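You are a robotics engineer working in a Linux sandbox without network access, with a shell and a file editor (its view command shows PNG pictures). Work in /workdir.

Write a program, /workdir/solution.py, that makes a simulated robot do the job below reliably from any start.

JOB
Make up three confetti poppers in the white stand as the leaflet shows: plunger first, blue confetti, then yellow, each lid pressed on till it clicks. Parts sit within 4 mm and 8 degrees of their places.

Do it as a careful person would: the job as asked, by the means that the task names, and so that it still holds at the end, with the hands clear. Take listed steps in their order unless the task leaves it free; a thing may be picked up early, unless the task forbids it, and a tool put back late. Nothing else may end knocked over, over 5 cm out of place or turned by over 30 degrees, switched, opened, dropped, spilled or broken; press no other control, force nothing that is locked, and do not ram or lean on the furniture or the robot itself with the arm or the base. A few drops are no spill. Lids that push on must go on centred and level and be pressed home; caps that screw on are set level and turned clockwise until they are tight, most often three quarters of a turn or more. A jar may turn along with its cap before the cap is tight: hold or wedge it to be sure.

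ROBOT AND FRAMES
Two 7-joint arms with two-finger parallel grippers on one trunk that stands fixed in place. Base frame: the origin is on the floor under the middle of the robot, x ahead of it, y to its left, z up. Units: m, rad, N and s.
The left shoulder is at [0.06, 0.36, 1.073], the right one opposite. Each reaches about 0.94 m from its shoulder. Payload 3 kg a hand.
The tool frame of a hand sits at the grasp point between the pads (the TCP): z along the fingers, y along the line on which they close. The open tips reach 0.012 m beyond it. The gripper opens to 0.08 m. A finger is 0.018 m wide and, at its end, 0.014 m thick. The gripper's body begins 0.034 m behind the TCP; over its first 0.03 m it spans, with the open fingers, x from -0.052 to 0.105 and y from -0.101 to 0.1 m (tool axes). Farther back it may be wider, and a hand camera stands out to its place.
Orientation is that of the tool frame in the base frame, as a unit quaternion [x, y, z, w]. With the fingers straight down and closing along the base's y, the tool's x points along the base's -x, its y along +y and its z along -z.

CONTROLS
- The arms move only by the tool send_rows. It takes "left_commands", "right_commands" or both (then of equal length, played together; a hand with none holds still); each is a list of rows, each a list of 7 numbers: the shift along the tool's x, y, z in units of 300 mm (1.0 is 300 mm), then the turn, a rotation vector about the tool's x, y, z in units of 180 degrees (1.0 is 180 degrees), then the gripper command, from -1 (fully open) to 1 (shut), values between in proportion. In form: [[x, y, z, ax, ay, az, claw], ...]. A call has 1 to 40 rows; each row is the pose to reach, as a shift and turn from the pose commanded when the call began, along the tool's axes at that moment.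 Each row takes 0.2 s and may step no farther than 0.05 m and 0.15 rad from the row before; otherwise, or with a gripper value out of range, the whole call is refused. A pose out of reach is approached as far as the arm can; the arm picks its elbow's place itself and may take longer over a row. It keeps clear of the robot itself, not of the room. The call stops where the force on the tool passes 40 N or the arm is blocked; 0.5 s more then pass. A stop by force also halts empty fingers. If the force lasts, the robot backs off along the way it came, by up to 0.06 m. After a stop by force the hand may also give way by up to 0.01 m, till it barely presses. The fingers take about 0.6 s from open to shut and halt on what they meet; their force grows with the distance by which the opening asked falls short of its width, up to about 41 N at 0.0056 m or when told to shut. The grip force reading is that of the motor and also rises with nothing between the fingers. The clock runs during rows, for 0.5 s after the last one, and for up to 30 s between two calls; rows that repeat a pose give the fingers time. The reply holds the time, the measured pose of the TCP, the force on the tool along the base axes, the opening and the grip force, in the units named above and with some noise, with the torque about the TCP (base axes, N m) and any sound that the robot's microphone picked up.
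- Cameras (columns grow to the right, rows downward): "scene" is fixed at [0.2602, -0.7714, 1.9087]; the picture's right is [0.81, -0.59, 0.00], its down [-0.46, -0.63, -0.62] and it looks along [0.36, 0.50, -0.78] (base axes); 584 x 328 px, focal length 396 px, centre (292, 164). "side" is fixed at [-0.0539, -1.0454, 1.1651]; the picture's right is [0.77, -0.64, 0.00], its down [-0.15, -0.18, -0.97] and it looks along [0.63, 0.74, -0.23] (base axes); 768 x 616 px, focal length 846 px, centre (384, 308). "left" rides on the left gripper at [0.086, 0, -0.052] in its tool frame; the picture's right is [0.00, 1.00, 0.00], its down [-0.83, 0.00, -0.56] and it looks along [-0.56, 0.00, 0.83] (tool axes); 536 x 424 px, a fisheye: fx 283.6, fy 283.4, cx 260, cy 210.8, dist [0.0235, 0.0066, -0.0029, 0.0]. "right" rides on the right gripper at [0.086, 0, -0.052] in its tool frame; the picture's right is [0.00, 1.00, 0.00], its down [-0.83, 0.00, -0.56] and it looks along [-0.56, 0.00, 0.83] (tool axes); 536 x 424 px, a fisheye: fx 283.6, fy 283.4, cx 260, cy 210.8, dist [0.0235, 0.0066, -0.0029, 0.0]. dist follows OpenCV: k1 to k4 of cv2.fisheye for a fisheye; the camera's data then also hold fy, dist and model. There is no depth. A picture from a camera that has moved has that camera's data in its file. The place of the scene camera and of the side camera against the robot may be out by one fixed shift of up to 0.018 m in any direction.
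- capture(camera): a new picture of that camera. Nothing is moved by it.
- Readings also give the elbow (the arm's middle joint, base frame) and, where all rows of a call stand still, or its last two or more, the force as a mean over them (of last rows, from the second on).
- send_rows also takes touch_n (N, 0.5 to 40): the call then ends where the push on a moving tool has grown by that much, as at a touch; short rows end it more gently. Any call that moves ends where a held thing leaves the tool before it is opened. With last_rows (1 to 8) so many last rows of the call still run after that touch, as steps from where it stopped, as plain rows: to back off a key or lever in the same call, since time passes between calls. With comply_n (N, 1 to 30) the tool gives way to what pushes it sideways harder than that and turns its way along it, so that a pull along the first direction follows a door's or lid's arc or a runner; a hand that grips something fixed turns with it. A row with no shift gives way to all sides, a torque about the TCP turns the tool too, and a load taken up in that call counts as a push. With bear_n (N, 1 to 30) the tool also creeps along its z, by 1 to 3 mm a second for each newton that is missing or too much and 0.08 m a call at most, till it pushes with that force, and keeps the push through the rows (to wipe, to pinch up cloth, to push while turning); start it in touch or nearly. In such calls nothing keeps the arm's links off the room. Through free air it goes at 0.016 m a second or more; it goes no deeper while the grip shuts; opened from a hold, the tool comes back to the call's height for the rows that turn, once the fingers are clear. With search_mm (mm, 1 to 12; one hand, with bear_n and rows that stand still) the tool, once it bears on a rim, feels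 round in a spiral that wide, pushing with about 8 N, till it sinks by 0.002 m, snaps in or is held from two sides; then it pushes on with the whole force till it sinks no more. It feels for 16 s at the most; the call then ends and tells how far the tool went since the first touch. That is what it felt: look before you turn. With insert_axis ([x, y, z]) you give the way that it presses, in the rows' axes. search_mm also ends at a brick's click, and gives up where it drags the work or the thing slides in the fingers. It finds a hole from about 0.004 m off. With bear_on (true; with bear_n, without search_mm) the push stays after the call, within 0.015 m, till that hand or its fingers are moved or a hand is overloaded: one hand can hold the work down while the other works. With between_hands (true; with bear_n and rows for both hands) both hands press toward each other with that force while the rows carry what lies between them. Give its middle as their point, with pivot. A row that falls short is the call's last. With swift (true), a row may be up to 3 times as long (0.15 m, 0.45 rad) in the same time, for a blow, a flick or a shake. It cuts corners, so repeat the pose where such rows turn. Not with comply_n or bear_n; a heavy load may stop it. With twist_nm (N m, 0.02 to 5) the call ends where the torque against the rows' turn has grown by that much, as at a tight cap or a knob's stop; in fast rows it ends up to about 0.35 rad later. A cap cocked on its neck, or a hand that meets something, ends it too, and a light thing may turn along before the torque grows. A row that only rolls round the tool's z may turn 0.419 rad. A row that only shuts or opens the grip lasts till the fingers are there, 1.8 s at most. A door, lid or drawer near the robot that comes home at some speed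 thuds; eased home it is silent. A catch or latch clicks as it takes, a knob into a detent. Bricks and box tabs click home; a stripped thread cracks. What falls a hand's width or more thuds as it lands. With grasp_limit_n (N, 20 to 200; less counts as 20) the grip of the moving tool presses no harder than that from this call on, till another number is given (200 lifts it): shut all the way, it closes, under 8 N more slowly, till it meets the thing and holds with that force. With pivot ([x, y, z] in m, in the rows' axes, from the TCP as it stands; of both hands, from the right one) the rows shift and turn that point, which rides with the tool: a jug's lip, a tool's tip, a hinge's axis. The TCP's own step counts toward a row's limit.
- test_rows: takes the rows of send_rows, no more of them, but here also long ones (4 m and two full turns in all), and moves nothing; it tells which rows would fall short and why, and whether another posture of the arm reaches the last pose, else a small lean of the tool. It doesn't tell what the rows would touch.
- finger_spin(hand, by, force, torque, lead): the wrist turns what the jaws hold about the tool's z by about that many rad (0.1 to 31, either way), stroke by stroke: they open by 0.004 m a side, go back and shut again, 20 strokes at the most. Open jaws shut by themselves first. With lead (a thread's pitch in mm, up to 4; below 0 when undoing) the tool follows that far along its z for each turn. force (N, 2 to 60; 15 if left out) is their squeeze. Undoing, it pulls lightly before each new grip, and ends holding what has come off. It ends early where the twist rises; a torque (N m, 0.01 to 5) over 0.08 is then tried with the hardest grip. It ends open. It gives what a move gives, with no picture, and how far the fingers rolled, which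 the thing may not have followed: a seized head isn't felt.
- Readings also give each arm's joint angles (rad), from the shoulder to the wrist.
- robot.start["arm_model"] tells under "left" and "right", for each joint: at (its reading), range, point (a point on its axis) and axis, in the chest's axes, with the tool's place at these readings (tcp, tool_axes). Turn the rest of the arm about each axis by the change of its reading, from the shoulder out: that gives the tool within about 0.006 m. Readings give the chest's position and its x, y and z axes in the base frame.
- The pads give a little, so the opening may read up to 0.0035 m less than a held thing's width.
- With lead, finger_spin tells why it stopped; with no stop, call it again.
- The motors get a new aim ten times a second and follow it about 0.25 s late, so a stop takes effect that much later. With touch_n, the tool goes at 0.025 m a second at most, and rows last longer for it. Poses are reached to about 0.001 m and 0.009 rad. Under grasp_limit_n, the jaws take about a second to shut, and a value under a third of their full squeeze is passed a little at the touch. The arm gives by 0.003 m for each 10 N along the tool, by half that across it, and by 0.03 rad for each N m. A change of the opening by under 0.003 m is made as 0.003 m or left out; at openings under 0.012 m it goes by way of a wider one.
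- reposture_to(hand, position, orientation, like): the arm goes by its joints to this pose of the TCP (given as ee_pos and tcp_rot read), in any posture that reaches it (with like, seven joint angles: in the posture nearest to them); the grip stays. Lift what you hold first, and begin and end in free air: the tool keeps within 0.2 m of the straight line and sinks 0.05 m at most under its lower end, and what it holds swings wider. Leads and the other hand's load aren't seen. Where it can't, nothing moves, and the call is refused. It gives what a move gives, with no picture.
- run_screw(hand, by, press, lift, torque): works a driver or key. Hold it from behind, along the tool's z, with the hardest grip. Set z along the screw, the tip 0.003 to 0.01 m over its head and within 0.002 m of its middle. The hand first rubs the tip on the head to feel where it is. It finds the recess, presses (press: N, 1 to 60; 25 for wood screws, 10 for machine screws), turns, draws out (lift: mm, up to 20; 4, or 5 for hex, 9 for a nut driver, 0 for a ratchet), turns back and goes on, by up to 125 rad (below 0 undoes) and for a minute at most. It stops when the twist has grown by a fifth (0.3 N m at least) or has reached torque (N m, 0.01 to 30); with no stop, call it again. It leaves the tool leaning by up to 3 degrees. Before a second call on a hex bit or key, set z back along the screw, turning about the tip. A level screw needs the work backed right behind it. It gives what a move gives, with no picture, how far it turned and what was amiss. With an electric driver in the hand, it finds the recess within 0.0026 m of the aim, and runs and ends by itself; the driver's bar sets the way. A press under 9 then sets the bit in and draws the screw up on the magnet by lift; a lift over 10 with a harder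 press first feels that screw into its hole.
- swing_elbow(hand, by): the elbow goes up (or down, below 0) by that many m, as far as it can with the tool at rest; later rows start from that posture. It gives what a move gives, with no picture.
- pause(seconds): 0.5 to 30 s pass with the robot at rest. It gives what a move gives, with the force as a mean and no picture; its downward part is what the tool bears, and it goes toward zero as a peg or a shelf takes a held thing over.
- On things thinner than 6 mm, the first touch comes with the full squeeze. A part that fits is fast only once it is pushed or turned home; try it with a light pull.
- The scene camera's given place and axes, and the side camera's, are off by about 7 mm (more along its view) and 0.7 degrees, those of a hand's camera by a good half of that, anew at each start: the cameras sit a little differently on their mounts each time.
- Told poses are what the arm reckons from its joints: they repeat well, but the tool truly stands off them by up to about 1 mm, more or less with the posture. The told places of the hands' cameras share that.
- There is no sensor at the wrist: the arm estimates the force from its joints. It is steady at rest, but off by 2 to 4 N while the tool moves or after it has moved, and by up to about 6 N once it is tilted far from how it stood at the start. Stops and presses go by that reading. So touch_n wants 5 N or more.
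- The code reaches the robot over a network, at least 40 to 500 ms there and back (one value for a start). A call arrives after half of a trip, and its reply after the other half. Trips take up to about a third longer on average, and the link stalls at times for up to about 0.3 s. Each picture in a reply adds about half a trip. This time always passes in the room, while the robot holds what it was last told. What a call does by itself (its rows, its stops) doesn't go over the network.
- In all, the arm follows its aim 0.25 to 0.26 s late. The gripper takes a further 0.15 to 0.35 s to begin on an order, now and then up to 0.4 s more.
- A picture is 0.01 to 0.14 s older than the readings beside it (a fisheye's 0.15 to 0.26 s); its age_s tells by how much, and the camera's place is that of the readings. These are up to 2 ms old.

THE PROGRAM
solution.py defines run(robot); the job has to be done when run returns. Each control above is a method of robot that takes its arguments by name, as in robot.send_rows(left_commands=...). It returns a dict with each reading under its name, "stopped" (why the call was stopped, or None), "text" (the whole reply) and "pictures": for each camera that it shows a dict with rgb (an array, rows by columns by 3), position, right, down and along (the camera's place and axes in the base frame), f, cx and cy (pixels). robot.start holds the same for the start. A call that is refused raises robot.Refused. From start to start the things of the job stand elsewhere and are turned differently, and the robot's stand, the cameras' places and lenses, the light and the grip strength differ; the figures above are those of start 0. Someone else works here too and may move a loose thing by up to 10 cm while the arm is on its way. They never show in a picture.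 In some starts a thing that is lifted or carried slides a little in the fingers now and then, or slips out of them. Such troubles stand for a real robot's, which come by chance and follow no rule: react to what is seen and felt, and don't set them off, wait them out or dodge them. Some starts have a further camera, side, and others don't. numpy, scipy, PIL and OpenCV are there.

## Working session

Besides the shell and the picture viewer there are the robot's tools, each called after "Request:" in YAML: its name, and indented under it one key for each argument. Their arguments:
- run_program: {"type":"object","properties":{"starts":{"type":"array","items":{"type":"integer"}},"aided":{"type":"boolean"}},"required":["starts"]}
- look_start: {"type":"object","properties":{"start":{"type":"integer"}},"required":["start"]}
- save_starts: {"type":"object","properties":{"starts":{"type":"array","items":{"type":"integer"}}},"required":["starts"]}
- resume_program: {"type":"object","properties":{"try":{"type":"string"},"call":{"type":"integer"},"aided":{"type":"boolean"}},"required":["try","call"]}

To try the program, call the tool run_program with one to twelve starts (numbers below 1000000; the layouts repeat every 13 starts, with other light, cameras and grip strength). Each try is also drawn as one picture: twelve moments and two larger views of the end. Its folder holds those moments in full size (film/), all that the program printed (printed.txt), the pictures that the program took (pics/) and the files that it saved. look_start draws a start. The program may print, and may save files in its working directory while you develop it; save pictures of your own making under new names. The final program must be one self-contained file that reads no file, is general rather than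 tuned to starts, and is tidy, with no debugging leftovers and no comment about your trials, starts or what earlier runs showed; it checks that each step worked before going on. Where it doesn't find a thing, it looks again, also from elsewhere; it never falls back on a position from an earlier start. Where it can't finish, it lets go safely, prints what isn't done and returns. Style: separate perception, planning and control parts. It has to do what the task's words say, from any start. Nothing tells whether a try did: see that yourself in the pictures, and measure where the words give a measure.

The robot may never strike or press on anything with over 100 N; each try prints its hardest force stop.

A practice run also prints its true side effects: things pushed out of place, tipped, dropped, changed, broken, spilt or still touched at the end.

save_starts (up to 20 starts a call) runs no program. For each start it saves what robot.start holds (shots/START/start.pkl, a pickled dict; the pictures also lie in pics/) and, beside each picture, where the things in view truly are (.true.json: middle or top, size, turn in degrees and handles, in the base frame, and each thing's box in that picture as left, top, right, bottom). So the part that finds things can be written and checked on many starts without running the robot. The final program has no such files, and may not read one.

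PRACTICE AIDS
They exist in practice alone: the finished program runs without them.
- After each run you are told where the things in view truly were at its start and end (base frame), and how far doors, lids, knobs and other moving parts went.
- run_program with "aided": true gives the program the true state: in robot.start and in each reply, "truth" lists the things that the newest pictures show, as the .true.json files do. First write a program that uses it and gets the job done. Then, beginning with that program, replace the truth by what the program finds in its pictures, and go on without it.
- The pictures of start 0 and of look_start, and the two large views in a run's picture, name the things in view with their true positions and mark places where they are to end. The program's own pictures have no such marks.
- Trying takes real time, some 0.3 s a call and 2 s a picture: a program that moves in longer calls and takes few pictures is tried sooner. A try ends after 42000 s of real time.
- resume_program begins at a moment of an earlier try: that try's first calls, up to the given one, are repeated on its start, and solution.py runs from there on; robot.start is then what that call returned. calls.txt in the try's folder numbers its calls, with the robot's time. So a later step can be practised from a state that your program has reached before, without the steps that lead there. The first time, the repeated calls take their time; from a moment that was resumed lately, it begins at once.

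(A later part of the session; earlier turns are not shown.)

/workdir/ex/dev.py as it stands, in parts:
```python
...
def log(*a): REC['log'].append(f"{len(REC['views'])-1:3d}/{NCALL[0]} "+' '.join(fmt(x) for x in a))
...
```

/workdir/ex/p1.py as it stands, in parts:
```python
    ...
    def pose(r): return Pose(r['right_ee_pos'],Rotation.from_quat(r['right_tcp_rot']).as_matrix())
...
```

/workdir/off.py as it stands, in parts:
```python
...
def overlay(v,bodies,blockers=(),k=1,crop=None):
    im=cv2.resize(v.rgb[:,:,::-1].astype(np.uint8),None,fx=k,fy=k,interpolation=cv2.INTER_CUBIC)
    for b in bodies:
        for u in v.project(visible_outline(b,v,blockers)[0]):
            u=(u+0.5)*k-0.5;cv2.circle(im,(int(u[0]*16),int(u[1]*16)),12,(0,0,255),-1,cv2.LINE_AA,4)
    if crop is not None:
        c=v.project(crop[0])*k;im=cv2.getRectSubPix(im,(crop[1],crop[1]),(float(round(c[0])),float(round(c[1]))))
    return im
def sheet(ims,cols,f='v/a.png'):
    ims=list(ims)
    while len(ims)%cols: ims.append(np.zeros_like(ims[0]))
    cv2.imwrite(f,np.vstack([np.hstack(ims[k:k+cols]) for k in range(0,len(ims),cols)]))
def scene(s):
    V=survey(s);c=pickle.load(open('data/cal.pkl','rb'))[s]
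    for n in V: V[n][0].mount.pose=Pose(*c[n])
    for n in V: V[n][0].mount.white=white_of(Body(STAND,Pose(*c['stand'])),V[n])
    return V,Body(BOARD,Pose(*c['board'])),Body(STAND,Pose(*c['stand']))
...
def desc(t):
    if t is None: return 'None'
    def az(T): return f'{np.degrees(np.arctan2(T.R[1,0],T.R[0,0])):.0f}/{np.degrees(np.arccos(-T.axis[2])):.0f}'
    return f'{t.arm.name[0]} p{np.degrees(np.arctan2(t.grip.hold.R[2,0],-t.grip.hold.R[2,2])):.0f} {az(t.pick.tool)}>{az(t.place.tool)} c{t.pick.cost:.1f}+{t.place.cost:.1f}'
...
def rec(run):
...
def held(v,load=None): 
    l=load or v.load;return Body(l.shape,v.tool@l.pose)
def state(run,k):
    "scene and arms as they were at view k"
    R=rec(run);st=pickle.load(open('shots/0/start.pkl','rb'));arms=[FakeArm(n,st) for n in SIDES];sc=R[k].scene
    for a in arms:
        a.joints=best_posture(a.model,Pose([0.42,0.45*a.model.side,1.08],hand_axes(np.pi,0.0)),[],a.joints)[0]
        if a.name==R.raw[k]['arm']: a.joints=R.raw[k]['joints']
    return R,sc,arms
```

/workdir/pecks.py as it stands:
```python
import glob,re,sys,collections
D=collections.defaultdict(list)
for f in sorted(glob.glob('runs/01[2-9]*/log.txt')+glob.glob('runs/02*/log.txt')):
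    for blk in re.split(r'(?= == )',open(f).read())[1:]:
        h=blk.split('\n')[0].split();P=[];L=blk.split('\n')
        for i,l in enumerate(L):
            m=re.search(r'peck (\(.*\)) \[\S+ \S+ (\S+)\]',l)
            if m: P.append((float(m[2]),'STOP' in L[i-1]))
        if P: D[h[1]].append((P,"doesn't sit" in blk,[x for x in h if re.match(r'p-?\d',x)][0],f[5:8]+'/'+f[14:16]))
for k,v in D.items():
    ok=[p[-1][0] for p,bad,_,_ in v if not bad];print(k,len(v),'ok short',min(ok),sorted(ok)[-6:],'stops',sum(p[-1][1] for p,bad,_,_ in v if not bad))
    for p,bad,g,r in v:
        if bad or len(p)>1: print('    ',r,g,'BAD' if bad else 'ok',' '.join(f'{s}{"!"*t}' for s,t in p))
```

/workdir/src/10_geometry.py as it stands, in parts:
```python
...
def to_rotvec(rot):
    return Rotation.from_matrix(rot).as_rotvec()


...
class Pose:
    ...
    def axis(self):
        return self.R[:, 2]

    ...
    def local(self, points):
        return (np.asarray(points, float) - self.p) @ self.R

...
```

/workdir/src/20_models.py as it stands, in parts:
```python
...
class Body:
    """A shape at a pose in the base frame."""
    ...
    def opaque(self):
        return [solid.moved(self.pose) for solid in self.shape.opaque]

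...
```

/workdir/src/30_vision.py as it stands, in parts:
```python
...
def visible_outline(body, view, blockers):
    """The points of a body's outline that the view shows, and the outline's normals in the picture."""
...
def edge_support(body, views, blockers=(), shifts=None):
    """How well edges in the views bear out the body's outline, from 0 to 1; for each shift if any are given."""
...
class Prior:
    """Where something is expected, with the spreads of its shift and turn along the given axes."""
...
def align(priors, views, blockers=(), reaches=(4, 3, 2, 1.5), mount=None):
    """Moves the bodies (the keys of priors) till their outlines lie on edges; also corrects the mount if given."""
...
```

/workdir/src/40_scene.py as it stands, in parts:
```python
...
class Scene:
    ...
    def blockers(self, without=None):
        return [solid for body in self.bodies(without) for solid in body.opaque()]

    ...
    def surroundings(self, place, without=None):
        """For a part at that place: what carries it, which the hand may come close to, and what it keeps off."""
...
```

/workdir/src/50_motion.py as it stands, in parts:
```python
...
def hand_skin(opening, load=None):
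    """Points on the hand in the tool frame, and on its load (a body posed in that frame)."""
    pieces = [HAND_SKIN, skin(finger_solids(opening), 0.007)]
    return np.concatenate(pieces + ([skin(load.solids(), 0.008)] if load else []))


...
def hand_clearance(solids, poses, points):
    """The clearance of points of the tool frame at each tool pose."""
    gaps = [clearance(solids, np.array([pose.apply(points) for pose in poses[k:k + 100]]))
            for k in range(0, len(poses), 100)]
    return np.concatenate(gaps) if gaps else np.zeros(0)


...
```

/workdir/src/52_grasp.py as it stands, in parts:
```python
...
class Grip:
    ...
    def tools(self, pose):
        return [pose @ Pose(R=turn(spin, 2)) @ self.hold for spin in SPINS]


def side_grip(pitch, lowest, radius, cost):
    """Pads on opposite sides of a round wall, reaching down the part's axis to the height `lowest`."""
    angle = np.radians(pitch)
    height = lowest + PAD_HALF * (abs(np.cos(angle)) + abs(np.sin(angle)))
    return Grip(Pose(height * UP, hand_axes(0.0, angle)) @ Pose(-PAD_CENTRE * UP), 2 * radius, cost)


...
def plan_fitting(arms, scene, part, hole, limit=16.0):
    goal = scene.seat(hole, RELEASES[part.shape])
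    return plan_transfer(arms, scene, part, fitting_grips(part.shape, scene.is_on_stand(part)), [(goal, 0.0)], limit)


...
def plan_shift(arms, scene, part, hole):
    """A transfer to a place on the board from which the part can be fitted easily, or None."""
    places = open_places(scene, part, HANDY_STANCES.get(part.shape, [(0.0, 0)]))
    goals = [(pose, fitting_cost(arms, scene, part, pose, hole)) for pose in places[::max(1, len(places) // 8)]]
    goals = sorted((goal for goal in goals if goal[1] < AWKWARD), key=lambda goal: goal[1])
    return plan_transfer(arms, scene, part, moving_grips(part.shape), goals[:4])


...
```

Request:
run_program:
  starts: [47,48,49,50,51,52,55,57]

```text
start 47: the program ran to its end; ended at 1358 s after 862 calls; force stops 0; side effects: none; picture: runs/015_start47/film.png
truly, at the start (base frame, m): popper tube middle [0.76, 0.489, 0.79], turned -62.0 degrees; popper plunger middle [0.608, 0.602, 0.752], turned 166.0 degrees; blue confetti stack middle [0.85, -0.08, 0.762], turned -90.0 degrees; yellow confetti stack middle [0.85, -0.165, 0.762], turned -90.0 degrees; popper tube middle [0.866, 0.622, 0.763], turned 0.0 degrees; popper plunger middle [0.656, 0.444, 0.761], turned -175.0 degrees; blue confetti stack middle [0.765, -0.25, 0.762], turned -90.0 degrees; yellow confetti stack middle [0.765, -0.08, 0.762], turned -90.0 degrees; popper tube middle [0.625, 0.096, 0.79], turned 66.0 degrees; popper plunger middle [0.802, 0.342, 0.761], turned -16.0 degrees; blue confetti stack middle [0.765, -0.165, 0.762], turned -90.0 degrees; yellow confetti stack middle [0.837, -0.309, 0.762], turned 117.0 degrees; popper lid middle [0.675, -0.08, 0.755], turned -90.0 degrees; popper lid middle [0.675, -0.165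, 0.755], turned -90.0 degrees; popper lid middle [0.696, -0.292, 0.755], turned -13.0 degrees
truly, at the end (base frame, m): popper tube middle [0.801, 0.12, 0.859], turned -133.0 degrees; popper plunger middle [0.802, 0.036, 0.805], turned 123.0 degrees; blue confetti stack middle [0.801, 0.038, 0.858], turned -114.0 degrees; yellow confetti stack middle [0.801, 0.035, 0.884], turned -71.0 degrees; popper tube middle [0.801, 0.205, 0.859], turned -126.0 degrees; popper plunger middle [0.801, 0.12, 0.805], turned 117.0 degrees; blue confetti stack middle [0.801, 0.121, 0.858], turned -32.0 degrees; yellow confetti stack middle [0.801, 0.206, 0.884], turned -169.0 degrees; popper tube middle [0.801, 0.036, 0.859], turned 66.0 degrees; popper plunger middle [0.8, 0.205, 0.805], turned 63.0 degrees; blue confetti stack middle [0.803, 0.204, 0.858], turned -110.0 degrees; yellow confetti stack middle [0.8, 0.12, 0.884], turned 147.0 degrees; popper lid middle [0.801, 0.205, 0.897], turned 7.0 degrees; popper lid middle [0.801, 0.12, 0.897], turned -15.0 degrees; popper lid middle [0.801, 0.036, 0.897], turned 15.0 degrees
Popper 1 is made up and its lid has clicked.
Popper 2 is made up and its lid has clicked.
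Popper 3 is made up and its lid has clicked.

start 48: the program ran to its end; ended at 1370 s after 897 calls; force stops 0; side effects: none; picture: runs/015_start48/film.png
truly, at the start (base frame, m): popper tube middle [0.756, 0.398, 0.772], turned 92.0 degrees; popper plunger middle [0.768, 0.614, 0.752], turned -33.0 degrees; blue confetti stack middle [0.85, -0.08, 0.762], turned -90.0 degrees; yellow confetti stack middle [0.85, -0.165, 0.762], turned -90.0 degrees; popper tube middle [0.622, 0.548, 0.79], turned 152.0 degrees; popper plunger middle [0.728, 0.491, 0.761], turned 150.0 degrees; blue confetti stack middle [0.765, -0.25, 0.762], turned -90.0 degrees; yellow confetti stack middle [0.765, -0.08, 0.762], turned -90.0 degrees; popper tube middle [0.622, 0.258, 0.79], turned 16.0 degrees; popper plunger middle [0.624, 0.35, 0.761], turned 106.0 degrees; blue confetti stack middle [0.765, -0.165, 0.762], turned -90.0 degrees; yellow confetti stack middle [0.85, -0.25, 0.762], turned -90.0 degrees; popper lid middle [0.675, -0.08, 0.755], turned -90.0 degrees; popper lid middle [0.675, -0.165, 0.755], turned -90.0 degrees; popper lid middle [0.669, -0.293, 0.755], turned -120.0 degrees; popper kit board middle [0.75, 0.12, 0.764], turned -90.0 degrees
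truly, at the end (base frame, m): popper tube middle [0.8, 0.205, 0.859], turned -104.0 degrees; popper plunger middle [0.801, 0.121, 0.804], turned -133.0 degrees; blue confetti stack middle [0.8, 0.035, 0.858], turned -109.0 degrees; yellow confetti stack middle [0.801, 0.035, 0.884], turned -63.0 degrees; popper tube middle [0.801, 0.036, 0.859], turned 142.0 degrees; popper plunger middle [0.801, 0.036, 0.805], turned 131.0 degrees; blue confetti stack middle [0.8, 0.207, 0.858], turned 132.0 degrees; yellow confetti stack middle [0.8, 0.207, 0.884], turned -169.0 degrees; popper tube middle [0.801, 0.121, 0.859], turned -54.0 degrees; popper plunger middle [0.8, 0.204, 0.805], turned 75.0 degrees; blue confetti stack middle [0.801, 0.119, 0.858], turned -89.0 degrees; yellow confetti stack middle [0.8, 0.119, 0.884], turned -80.0 degrees; popper lid middle [0.8, 0.205, 0.897], turned 6.0 degrees; popper lid middle [0.801, 0.121, 0.897], turned -13.0 degrees; popper lid middle [0.801, 0.036, 0.897], turned -90.0 degrees
blue confetti for popper 3: it left the fingers; looking again
Popper 1 is made up and its lid has clicked.
Popper 2 is made up and its lid has clicked.
Popper 3 is made up and its lid has clicked.

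start 49: the program ran to its end; ended at 1719 s after 1173 calls; force stops 0; side effects: none; picture: runs/015_start49/film.png
truly, at the start (base frame, m): popper tube middle [0.756, 0.39, 0.772], turned 81.0 degrees; popper plunger middle [0.626, 0.377, 0.761], turned 170.0 degrees; blue confetti stack middle [0.85, -0.18, 0.762], turned -90.0 degrees; yellow confetti stack middle [0.85, -0.265, 0.762], turned -90.0 degrees; popper tube middle [0.765, 0.469, 0.781], turned -3.0 degrees; popper plunger middle [0.739, 0.278, 0.761], turned 169.0 degrees; blue confetti stack middle [0.598, -0.401, 0.762], turned 14.0 degrees; yellow confetti stack middle [0.765, -0.18, 0.762], turned -90.0 degrees; popper tube middle [0.631, -0.018, 0.79], turned -141.0 degrees; popper plunger middle [0.611, 0.24, 0.759], turned 126.0 degrees; blue confetti stack middle [0.765, -0.265, 0.762], turned -90.0 degrees; yellow confetti stack middle [0.84, -0.371, 0.762], turned 174.0 degrees; popper lid middle [0.675, -0.18, 0.755], turned -90.0 degrees; popper lid middle [0.675, -0.265, 0.755], turned -90.0 degrees; popper lid middle [0.694, -0.39, 0.755], turned 64.0 degrees
truly, at the end (base frame, m): popper tube middle [0.801, 0.106, 0.859], turned -64.0 degrees; popper plunger middle [0.8, -0.065, 0.805], turned 5.0 degrees; blue confetti stack middle [0.801, -0.066, 0.858], turned -130.0 degrees; yellow confetti stack middle [0.801, -0.066, 0.884], turned -51.0 degrees; popper tube middle [0.801, 0.021, 0.859], turned -16.0 degrees; popper plunger middle [0.801, 0.105, 0.805], turned 14.0 degrees; blue confetti stack middle [0.802, 0.107, 0.858], turned 22.0 degrees; yellow confetti stack middle [0.8, 0.104, 0.884], turned -70.0 degrees; popper tube middle [0.801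, -0.065, 0.859], turned 179.0 degrees; popper plunger middle [0.802, 0.02, 0.805], turned 162.0 degrees; blue confetti stack middle [0.8, 0.02, 0.858], turned -70.0 degrees; yellow confetti stack middle [0.802, 0.022, 0.884], turned -157.0 degrees; popper lid middle [0.801, 0.021, 0.897], turned -12.0 degrees; popper lid middle [0.801, -0.065, 0.897], turned -8.0 degrees; popper lid middle [0.801, 0.106, 0.897], turned 144.0 degrees
plunger for popper 1: it left the fingers; looking again
plunger for popper 1: it left the fingers; looking again
plunger for popper 2: the stand is no longer where it was seen; looking again
lid for popper 1: none lies where it can be gripped; looking again
lid for popper 1: it left the fingers; looking again
Popper 1 is made up and its lid has clicked.
Popper 2 is made up and its lid has clicked.
Popper 3 is made up and its lid has clicked.

start 50: the program ran to its end; ended at 1218 s after 831 calls; force stops 0; side effects: none; picture: runs/015_start50/film.png
truly, at the start (base frame, m): popper tube middle [0.631, 0.47, 0.781], turned -4.0 degrees; popper plunger middle [0.832, 0.474, 0.756], turned -42.0 degrees; blue confetti stack middle [0.85, -0.18, 0.762], turned -90.0 degrees; yellow confetti stack middle [0.85, -0.265, 0.762], turned -90.0 degrees; popper tube middle [0.726, 0.462, 0.781], turned 16.0 degrees; popper plunger middle [0.734, 0.252, 0.761], turned -11.0 degrees; blue confetti stack middle [0.778, -0.393, 0.762], turned -165.0 degrees; yellow confetti stack middle [0.765, -0.18, 0.762], turned -90.0 degrees; popper tube middle [0.613, 0.154, 0.79], turned -144.0 degrees; popper plunger middle [0.594, 0.24, 0.756], turned -67.0 degrees; blue confetti stack middle [0.765, -0.265, 0.762], turned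 -90.0 degrees; yellow confetti stack middle [0.858, -0.393, 0.762], turned -116.0 degrees; popper lid middle [0.675, -0.18, 0.755], turned -90.0 degrees; popper lid middle [0.675, -0.265, 0.755], turned -90.0 degrees; popper lid middle [0.675, -0.35, 0.755], turned -90.0 degrees
truly, at the end (base frame, m): popper tube middle [0.801, -0.064, 0.859], turned -14.0 degrees; popper plunger middle [0.801, 0.021, 0.804], turned 145.0 degrees; blue confetti stack middle [0.802, -0.064, 0.858], turned -134.0 degrees; yellow confetti stack middle [0.802, 0.02, 0.884], turned -38.0 degrees; popper tube middle [0.801, 0.106, 0.859], turned -83.0 degrees; popper plunger middle [0.801, 0.107, 0.805], turned -41.0 degrees; blue confetti stack middle [0.802, 0.104, 0.858], turned -147.0 degrees; yellow confetti stack middle [0.801, 0.104, 0.884], turned -71.0 degrees; popper tube middle [0.802, 0.021, 0.859], turned -113.0 degrees; popper plunger middle [0.801, -0.063, 0.805], turned 23.0 degrees; blue confetti stack middle [0.801, 0.02, 0.858], turned -69.0 degrees; yellow confetti stack middle [0.802, -0.065, 0.884], turned -85.0 degrees; popper lid middle [0.801, -0.064, 0.897], turned -50.0 degrees; popper lid middle [0.802, 0.021, 0.897], turned -139.0 degrees; popper lid middle [0.801, 0.106, 0.897], turned -161.0 degrees
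plunger for popper 2: it is no longer where it was seen; looking again
Popper 1 is made up and its lid has clicked.
Popper 2 is made up and its lid has clicked.
Popper 3 is made up and its lid has clicked.

start 51: the program ran to its end; ended at 1211 s after 890 calls; force stops 0; side effects: none; picture: runs/015_start51/film.png
truly, at the start (base frame, m): popper tube middle [0.756, 0.331, 0.772], turned 97.0 degrees; popper plunger middle [0.629, 0.38, 0.761], turned 113.0 degrees; blue confetti stack middle [0.85, -0.23, 0.762], turned -90.0 degrees; yellow confetti stack middle [0.85, -0.315, 0.762], turned -90.0 degrees; popper tube middle [0.845, 0.255, 0.793], turned -90.0 degrees; popper plunger middle [0.748, 0.232, 0.761], turned -155.0 degrees; blue confetti stack middle [0.765, -0.4, 0.762], turned -90.0 degrees; yellow confetti stack middle [0.765, -0.23, 0.762], turned -90.0 degrees; popper tube middle [0.653, -0.034, 0.79], turned -11.0 degrees; popper plunger middle [0.632, 0.172, 0.761], turned 157.0 degrees; blue confetti stack middle [0.765, -0.315, 0.762], turned -90.0 degrees; yellow confetti stack middle [0.822, -0.452, 0.762], turned -13.0 degrees; popper lid middle [0.675, -0.23, 0.755], turned -90.0 degrees; popper lid middle [0.675, -0.315, 0.755], turned -90.0 degrees; popper lid middle [0.675, -0.4, 0.755], turned -90.0 degrees; popper kit board middle [0.75, -0.03, 0.764], turned -90.0 degrees
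truly, at the end (base frame, m): popper tube middle [0.801, 0.055, 0.859], turned -73.0 degrees; popper plunger middle [0.801, -0.116, 0.805], turned -167.0 degrees; blue confetti stack middle [0.802, -0.115, 0.858], turned -130.0 degrees; yellow confetti stack middle [0.8, -0.114, 0.884], turned -60.0 degrees; popper tube middle [0.8, -0.029, 0.859], turned 170.0 degrees; popper plunger middle [0.801, 0.056, 0.805], turned 20.0 degrees; blue confetti stack middle [0.8, 0.055, 0.858], turned 0.0 degrees; yellow confetti stack middle [0.799, 0.055, 0.884], turned -70.0 degrees; popper tube middle [0.801, -0.115, 0.859], turned -21.0 degrees; popper plunger middle [0.8, -0.029, 0.805], turned 116.0 degrees; blue confetti stack middle [0.801, -0.029, 0.858], turned -111.0 degrees; yellow confetti stack middle [0.8, -0.028, 0.884], turned 6.0 degrees; popper lid middle [0.8, -0.029, 0.897], turned -60.0 degrees; popper lid middle [0.801, 0.055, 0.897], turned -14.0 degrees; popper lid middle [0.801, -0.115, 0.897], turned -75.0 degrees
lid for popper 3: it is no longer where it was seen; looking again
Popper 1 is made up and its lid has clicked.
Popper 2 is made up and its lid has clicked.
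Popper 3 is made up and its lid has clicked.

start 52: the program ran to its end; ended at 1398 s after 789 calls; force stops 0; side effects: none; picture: runs/015_start52/film.png
truly, at the start (base frame, m): popper tube middle [0.832, 0.462, 0.763], turned -180.0 degrees; popper plunger middle [0.673, 0.422, 0.752], turned 111.0 degrees; blue confetti stack middle [0.85, -0.23, 0.762], turned -90.0 degrees; yellow confetti stack middle [0.85, -0.315, 0.762], turned -90.0 degrees; popper tube middle [0.765, 0.411, 0.781], turned 74.0 degrees; popper plunger middle [0.734, 0.323, 0.761], turned 162.0 degrees; blue confetti stack middle [0.725, -0.442, 0.762], turned -131.0 degrees; yellow confetti stack middle [0.765, -0.23, 0.762], turned -90.0 degrees; popper tube middle [0.905, 0.131, 0.79], turned -55.0 degrees; popper plunger middle [0.815, 0.175, 0.769], turned 83.0 degrees; blue confetti stack middle [0.81, -0.467, 0.76], turned 46.0 degrees; yellow confetti stack middle [0.885, -0.426, 0.762], turned 154.0 degrees; popper lid middle [0.675, -0.23, 0.755], turned -90.0 degrees; popper lid middle [0.675, -0.315, 0.755], turned -90.0 degrees; popper lid middle [0.593, -0.445, 0.753], turned -129.0 degrees; popper kit board middle [0.75, -0.03, 0.764], turned -90.0 degrees
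truly, at the end (base frame, m): popper tube middle [0.802, 0.056, 0.859], turned 64.0 degrees; popper plunger middle [0.801, -0.115, 0.805], turned 84.0 degrees; blue confetti stack middle [0.801, -0.113, 0.858], turned -127.0 degrees; yellow confetti stack middle [0.802, -0.029, 0.884], turned -61.0 degrees; popper tube middle [0.801, -0.114, 0.859], turned 94.0 degrees; popper plunger middle [0.802, 0.057, 0.805], turned 18.0 degrees; blue confetti stack middle [0.801, 0.056, 0.858], turned -52.0 degrees; yellow confetti stack middle [0.802, 0.056, 0.884], turned -70.0 degrees; popper tube middle [0.801, -0.03, 0.859], turned -104.0 degrees; popper plunger middle [0.801, -0.03, 0.804], turned 132.0 degrees; blue confetti stack middle [0.801, -0.03, 0.858], turned 110.0 degrees; yellow confetti stack middle [0.8, -0.115, 0.884], turned 173.0 degrees; popper lid middle [0.801, -0.114, 0.897], turned -60.0 degrees; popper lid middle [0.801, -0.03, 0.897], turned -139.0 degrees; popper lid middle [0.802, 0.056, 0.897], turned 16.0 degrees
Popper 1 is made up and its lid has clicked.
Popper 2 is made up and its lid has clicked.
Popper 3 is made up and its lid has clicked.

start 55: the program ran to its end; ended at 1580 s after 1023 calls; force stops 0; side effects: none; picture: runs/015_start55/film.png
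truly, at the start (base frame, m): popper tube middle [0.844, 0.531, 0.763], turned -8.0 degrees; popper plunger middle [0.674, 0.423, 0.761], turned -53.0 degrees; blue confetti stack middle [0.85, -0.18, 0.762], turned -90.0 degrees; yellow confetti stack middle [0.85, -0.265, 0.762], turned -90.0 degrees; popper tube middle [0.643, 0.321, 0.79], turned 137.0 degrees; popper plunger middle [0.732, 0.311, 0.761], turned 24.0 degrees; blue confetti stack middle [0.75, -0.406, 0.762], turned -57.0 degrees; yellow confetti stack middle [0.765, -0.18, 0.762], turned -90.0 degrees; popper tube middle [0.693, -0.06, 0.79], turned -153.0 degrees; popper plunger middle [0.648, 0.225, 0.761], turned 10.0 degrees; blue confetti stack middle [0.765, -0.265, 0.762], turned -90.0 degrees; yellow confetti stack middle [0.85, -0.35, 0.762], turned -90.0 degrees; popper lid middle [0.675, -0.18, 0.755], turned -90.0 degrees; popper lid middle [0.675, -0.265, 0.755], turned -90.0 degrees; popper lid middle [0.643, -0.385, 0.755], turned -119.0 degrees; popper kit board middle [0.75, 0.02, 0.764], turned -90.0 degrees
truly, at the end (base frame, m): popper tube middle [0.801, 0.105, 0.859], turned -16.0 degrees; popper plunger middle [0.801, 0.021, 0.805], turned 25.0 degrees; blue confetti stack middle [0.8, -0.064, 0.858], turned -130.0 degrees; yellow confetti stack middle [0.801, -0.063, 0.884], turned 20.0 degrees; popper tube middle [0.801, 0.021, 0.859], turned 75.0 degrees; popper plunger middle [0.8, 0.104, 0.805], turned 69.0 degrees; blue confetti stack middle [0.802, 0.105, 0.858], turned 32.0 degrees; yellow confetti stack middle [0.802, 0.106, 0.884], turned -69.0 degrees; popper tube middle [0.801, -0.065, 0.859], turned -153.0 degrees; popper plunger middle [0.801, -0.066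, 0.805], turned 153.0 degrees; blue confetti stack middle [0.803, 0.021, 0.858], turned -73.0 degrees; yellow confetti stack middle [0.803, 0.022, 0.884], turned -50.0 degrees; popper lid middle [0.801, -0.065, 0.897], turned -46.0 degrees; popper lid middle [0.801, 0.021, 0.897], turned -138.0 degrees; popper lid middle [0.801, 0.105, 0.897], turned -136.0 degrees
tube for popper 3: it left the fingers; looking again
yellow confetti for popper 2: it is no longer where it was seen; looking again
yellow confetti for popper 1: it left the fingers; looking again
Popper 1 is made up and its lid has clicked.
Popper 2 is made up and its lid has clicked.
Popper 3 is made up and its lid has clicked.

start 57: the program ran to its end; ended at 1296 s after 879 calls; force stops 0; side effects: none; picture: runs/015_start57/film.png
truly, at the start (base frame, m): popper tube middle [0.765, 0.546, 0.763], turned 172.0 degrees; popper plunger middle [0.627, 0.405, 0.761], turned 111.0 degrees; blue confetti stack middle [0.85, -0.18, 0.762], turned -90.0 degrees; yellow confetti stack middle [0.85, -0.265, 0.762], turned -90.0 degrees; popper tube middle [0.845, 0.305, 0.793], turned -90.0 degrees; popper plunger middle [0.72, 0.371, 0.761], turned 169.0 degrees; blue confetti stack middle [0.785, -0.4, 0.762], turned 106.0 degrees; yellow confetti stack middle [0.765, -0.18, 0.762], turned -90.0 degrees; popper tube middle [0.641, 0.147, 0.79], turned 160.0 degrees; popper plunger middle [0.767, 0.265, 0.761], turned -37.0 degrees; blue confetti stack middle [0.765, -0.265, 0.762], turned -90.0 degrees; yellow confetti stack middle [0.606, -0.382, 0.762], turned -91.0 degrees; popper lid middle [0.675, -0.18, 0.755], turned -90.0 degrees; popper lid middle [0.675, -0.265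, 0.755], turned -90.0 degrees; popper lid middle [0.675, -0.35, 0.755], turned -90.0 degrees; popper kit board middle [0.75, 0.02, 0.764], turned -90.0 degrees
truly, at the end (base frame, m): popper tube middle [0.801, 0.106, 0.859], turned 95.0 degrees; popper plunger middle [0.801, 0.02, 0.805], turned 78.0 degrees; blue confetti stack middle [0.801, -0.065, 0.858], turned -19.0 degrees; yellow confetti stack middle [0.801, -0.065, 0.884], turned -60.0 degrees; popper tube middle [0.8, 0.021, 0.859], turned -112.0 degrees; popper plunger middle [0.801, 0.105, 0.805], turned 30.0 degrees; blue confetti stack middle [0.8, 0.022, 0.858], turned 143.0 degrees; yellow confetti stack middle [0.801, 0.02, 0.884], turned -81.0 degrees; popper tube middle [0.8, -0.065, 0.859], turned -160.0 degrees; popper plunger middle [0.8, -0.065, 0.804], turned 99.0 degrees; blue confetti stack middle [0.801, 0.107, 0.858], turned -99.0 degrees; yellow confetti stack middle [0.802, 0.107, 0.884], turned -81.0 degrees; popper lid middle [0.8, -0.065, 0.897], turned -50.0 degrees; popper lid middle [0.8, 0.021, 0.897], turned -137.0 degrees; popper lid middle [0.801, 0.106, 0.897], turned -132.0 degrees
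blue confetti for popper 1: it left the fingers; looking again
Popper 1 is made up and its lid has clicked.
Popper 2 is made up and its lid has clicked.
Popper 3 is made up and its lid has clicked.
```

```bash
cd /workdir; grep -B5 -A2 "FAILED the stand" runs/015_start49/log.txt | grep -v " fit " | cut -c1-120; grep -E "== plunger 1" runs/015_start49/log.txt; sed -n '/== lid 0/,$p' runs/015_start49/log.txt | grep -E "==|FAIL|again|found|HEARD|REFUSED" | cut -c1-130; grep -E "found lid" runs/015_start49/log.txt | head -1; python3 pecks.py | grep -E "015/|^[a-z]"
```

```text
 86/487   load  0.47 [-0.7 -0.4 1.5] [-0.0 -0.1 0.0]
 86/487     stand 0.20 [1.4 -0.8 0.8]
 86/487     tube 0.0828 [1.1 0.4 1.4]
 87/498   set down [-0.4 -0.2 -1.7] [0.6 -0.4 0.6]
 87/502   FAILED the stand is no longer where it was seen
 98/547   stand 0.66 [800.1 19.2 749.2]
 98/547   again ['bl76', 'bl72', 'bl74', 'ye78', 'ye75', 'ye74', 'li87', 'li85', 'li80', 'pl67', 'pl60']
 78/432 == plunger 1 l w8 p180 -74/52>95/24 c0.7+0.5 False
 81/460 == plunger 1 l w40 p-40 9/38>140/40 c0.5+0.6 True
 98/547 == plunger 1 l w40 p-40 10/38>-180/40 c0.5+0.7 True
164/1006 == lid 0 None False
164/1006   FAILED none lies where it can be gripped
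175/1054   again ['li87']
175/1054 == lid 0 r w54 p10 -160/10>30/10 c1.3+1.0 True
177/1071    HEARD thud
177/1071   FAILED it left the fingers
188/1118   again []
188/1118   found lid ['[-33.1 -220.3 4.4]1']
188/1118 == lid 0 r w54 p30 20/30>30/30 c0.5+0.9 True
194/1165    HEARD snap
 20/85   found lid ['[-77.5 -201.9 4.3]1', '[-77.7 -287.0 4.8]1', '[-58.7 -412.2 4.7]1']
tube 89 ok short -0.9 [0.8, 0.8, 0.9, 0.9, 0.9, 1.0] stops 6
plunger 92 ok short -1.1 [0.8, 0.8, 0.8, 1.2, 2.6, 3.1] stops 0
     015/50 p-40 ok 1.8 1.7 4.5 -0.2
blue 88 ok short -0.8 [0.8, 0.9, 1.0, 1.1, 1.3, 1.4] stops 0
yellow 88 ok short -0.8 [0.9, 1.0, 1.0, 1.2, 1.5, 1.6] stops 0
lid 88 ok short -0.4 [1.6, 2.0, 2.2, 2.4, 2.5, 2.8] stops 0
```

```bash
cd /workdir && export OMP_NUM_THREADS=1 && grep -E "^ ?(8[3-6])/" runs/015_start49/log.txt | grep -E "stand|tube" | cut -c1-60; head -1 runs/015_start49/log.txt; cat > t_y.py <<'E'
from off import *
R,sc,arms=state('015_start49',165)
print([(b.shape.name,(sc.board.pose.local(b.pose.p)*1e3).round(1),b.pose.axis.round(3)) for b in sc.loose],sc.board.pose.p,sc.stand.pose.p)
p=sc.loose[0];print(desc(plan_fitting(arms,sc,p,0)),desc(plan_shift(arms,sc,p,0)))
g=side_grip(10,-0.0035,0.027,0);gr,ob=sc.surroundings(p,without=p);print(hand_clearance(gr,g.tools(p.pose),hand_skin(0.07)).max())
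v=R[86];h=held(v).opaque();print(len(visible_outline(v.scene.stand,v,h)[0]))
sheet([overlay(v,[v.scene.stand],h+v.scene.blockers(v.scene.stand))],1)
E
python3 t_y.py
```

```text
 84/481     stand 0.35 [-0.3 -1.2 0.9]
 84/481     tube 0.19 [-0.1 0.3 1.3]
 85/484     stand 0.24 [-2.0 0.6 2.1]
 85/484     tube 0.16 [-2.1 1.8 3.7]
 86/487     stand 0.20 [1.4 -0.8 0.8]
 86/487     tube 0.0828 [1.1 0.4 1.4]
 20/85 bearings ['0.83', '0.91', '0.50', '0.44'] [800.0 19.3 749.8]
[('lid', array([ -77.8, -286.8,    3.9]), array([-0.008, -0.   ,  1.   ]))] [0.7502 0.0196 0.7494] [0.8001 0.0192 0.7492]
None None
0.00044898784400529846
121
```

View /workdir/v/a.png

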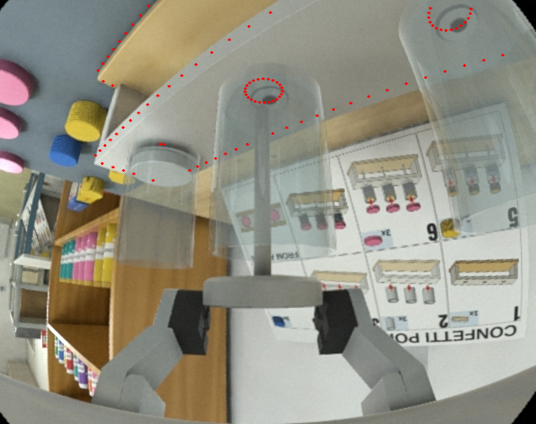

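```bash
cd /workdir && export OMP_NUM_THREADS=1 && for d in runs/01[2-5]*; do [ -f $d/log.txt ] && echo "${d:14} $(head -1 $d/log.txt | tr -d "[]',"| awk '{print $3,$4,$5,$6}')"; done | sort -k5 -n | head -7 | tr '\n' ';'; echo; cat > t_y.py <<'E'
from off import *
for run in sys.argv[1:]:
    R=rec(run);n=int(R.log[0].split('/')[0])+1;V=[R[k] for k in range(n)];sc=R[n].scene;own=[v for v in V if v.arm=='right'];m=R.mounts['right']
    def show(t): print(run[4:],t,(m.pose.p*1e3).round(1),np.degrees(to_rotvec(m.pose.R)).round(2),[f'{edge_support(b,own):.2f}' for b in (sc.board,sc.stand)],[f'{edge_support(b,own):.2f}' for b in C])
    C=[Body(b.shape,b.pose) for b in (sc.board,sc.stand)];show('run')
    for it in range(2):
        for spread,reaches in ((2e-5,(14,12,10,8,6,5,4,3)),(1e-3,(3,2,2,1.5))):
            C=[Body(b.shape,b.pose) for b in (sc.board,sc.stand)] if spread<1e-4 else C
            align({b:Prior(b.pose,spread,2*spread) for b in C},own,(),reaches,m)
        show('again')
E
python3 t_y.py 015_start49 013_start29
```

```text
49 0.83 0.91 0.50 0.44;33 0.76 0.90 0.49 0.66;26 0.76 0.88 0.54 0.69;30 0.81 0.88 0.59 0.72;32 0.82 0.89 0.56 0.76;34 0.83 0.89 0.58 0.77;43 0.82 0.88 0.61 0.77;
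start49 run [ 1.3 -0.7 -2.6] [-0.07  0.25  0.45] ['0.50', '0.44'] ['0.50', '0.44']
start49 again [ 1.3 -0.6 -2.6] [-0.07  0.25  0.46] ['0.50', '0.44'] ['0.60', '0.86']
start49 again [ 1.3 -0.6 -2.6] [-0.07  0.25  0.46] ['0.50', '0.44'] ['0.60', '0.86']
start29 run [-0.7 -0.5 -8.6] [-0.1   0.   -0.05] ['0.66', '0.87'] ['0.66', '0.87']
start29 again [-0.7 -0.4 -8.6] [-0.1   0.   -0.05] ['0.66', '0.87'] ['0.66', '0.89']
start29 again [-0.7 -0.5 -8.6] [-0.1   0.   -0.05] ['0.66', '0.87'] ['0.66', '0.89']
```

```bash
cd /workdir && ls && cat build.sh && wc -l src/*.py
```

```text
__pycache__
brief.sh
build.sh
cam.py
data
dims0.py
dims1.py
dims2.py
ed.py
ex
kin0.py
mont.py
off.py
pecks.py
pics
runs
seatset.py
shots
solution.py
src
start0
t_board.py
t_cal.py
t_det.py
t_det7.py
t_find.py
t_hold.py
t_mem.py
t_pick.py
t_plan.py
t_ref.py
t_sight.py
t_sl.py
t_tube.py
t_v.py
t_ver.py
t_x.py
t_y.py
tabl.py
v
vcam.py
#!/bin/bash
# ./build.sh [extra files]: joins the sources into solution.py; without extras the log lines are left out (final build)
cd /workdir
python3 - "$@" <<'P'
import glob,sys,re
parts=[open(f).read().strip('\n') for f in sorted(glob.glob('src/*.py'))+sys.argv[1:]]
s='\n\n\n'.join(parts)+'\n'
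if len(sys.argv)==1: s=re.sub(r'(?m)^ *log\(.*\n','',s)
open('solution.py','w').write(s)
P
python3 -m py_compile solution.py
   16 src/00_head.py
  149 src/10_geometry.py
  169 src/20_models.py
  177 src/30_vision.py
   92 src/32_fixtures.py
  190 src/34_parts.py
  108 src/36_closeup.py
   74 src/40_scene.py
  157 src/50_motion.py
  199 src/52_grasp.py
  158 src/60_control.py
  369 src/70_job.py
 1858 total
```

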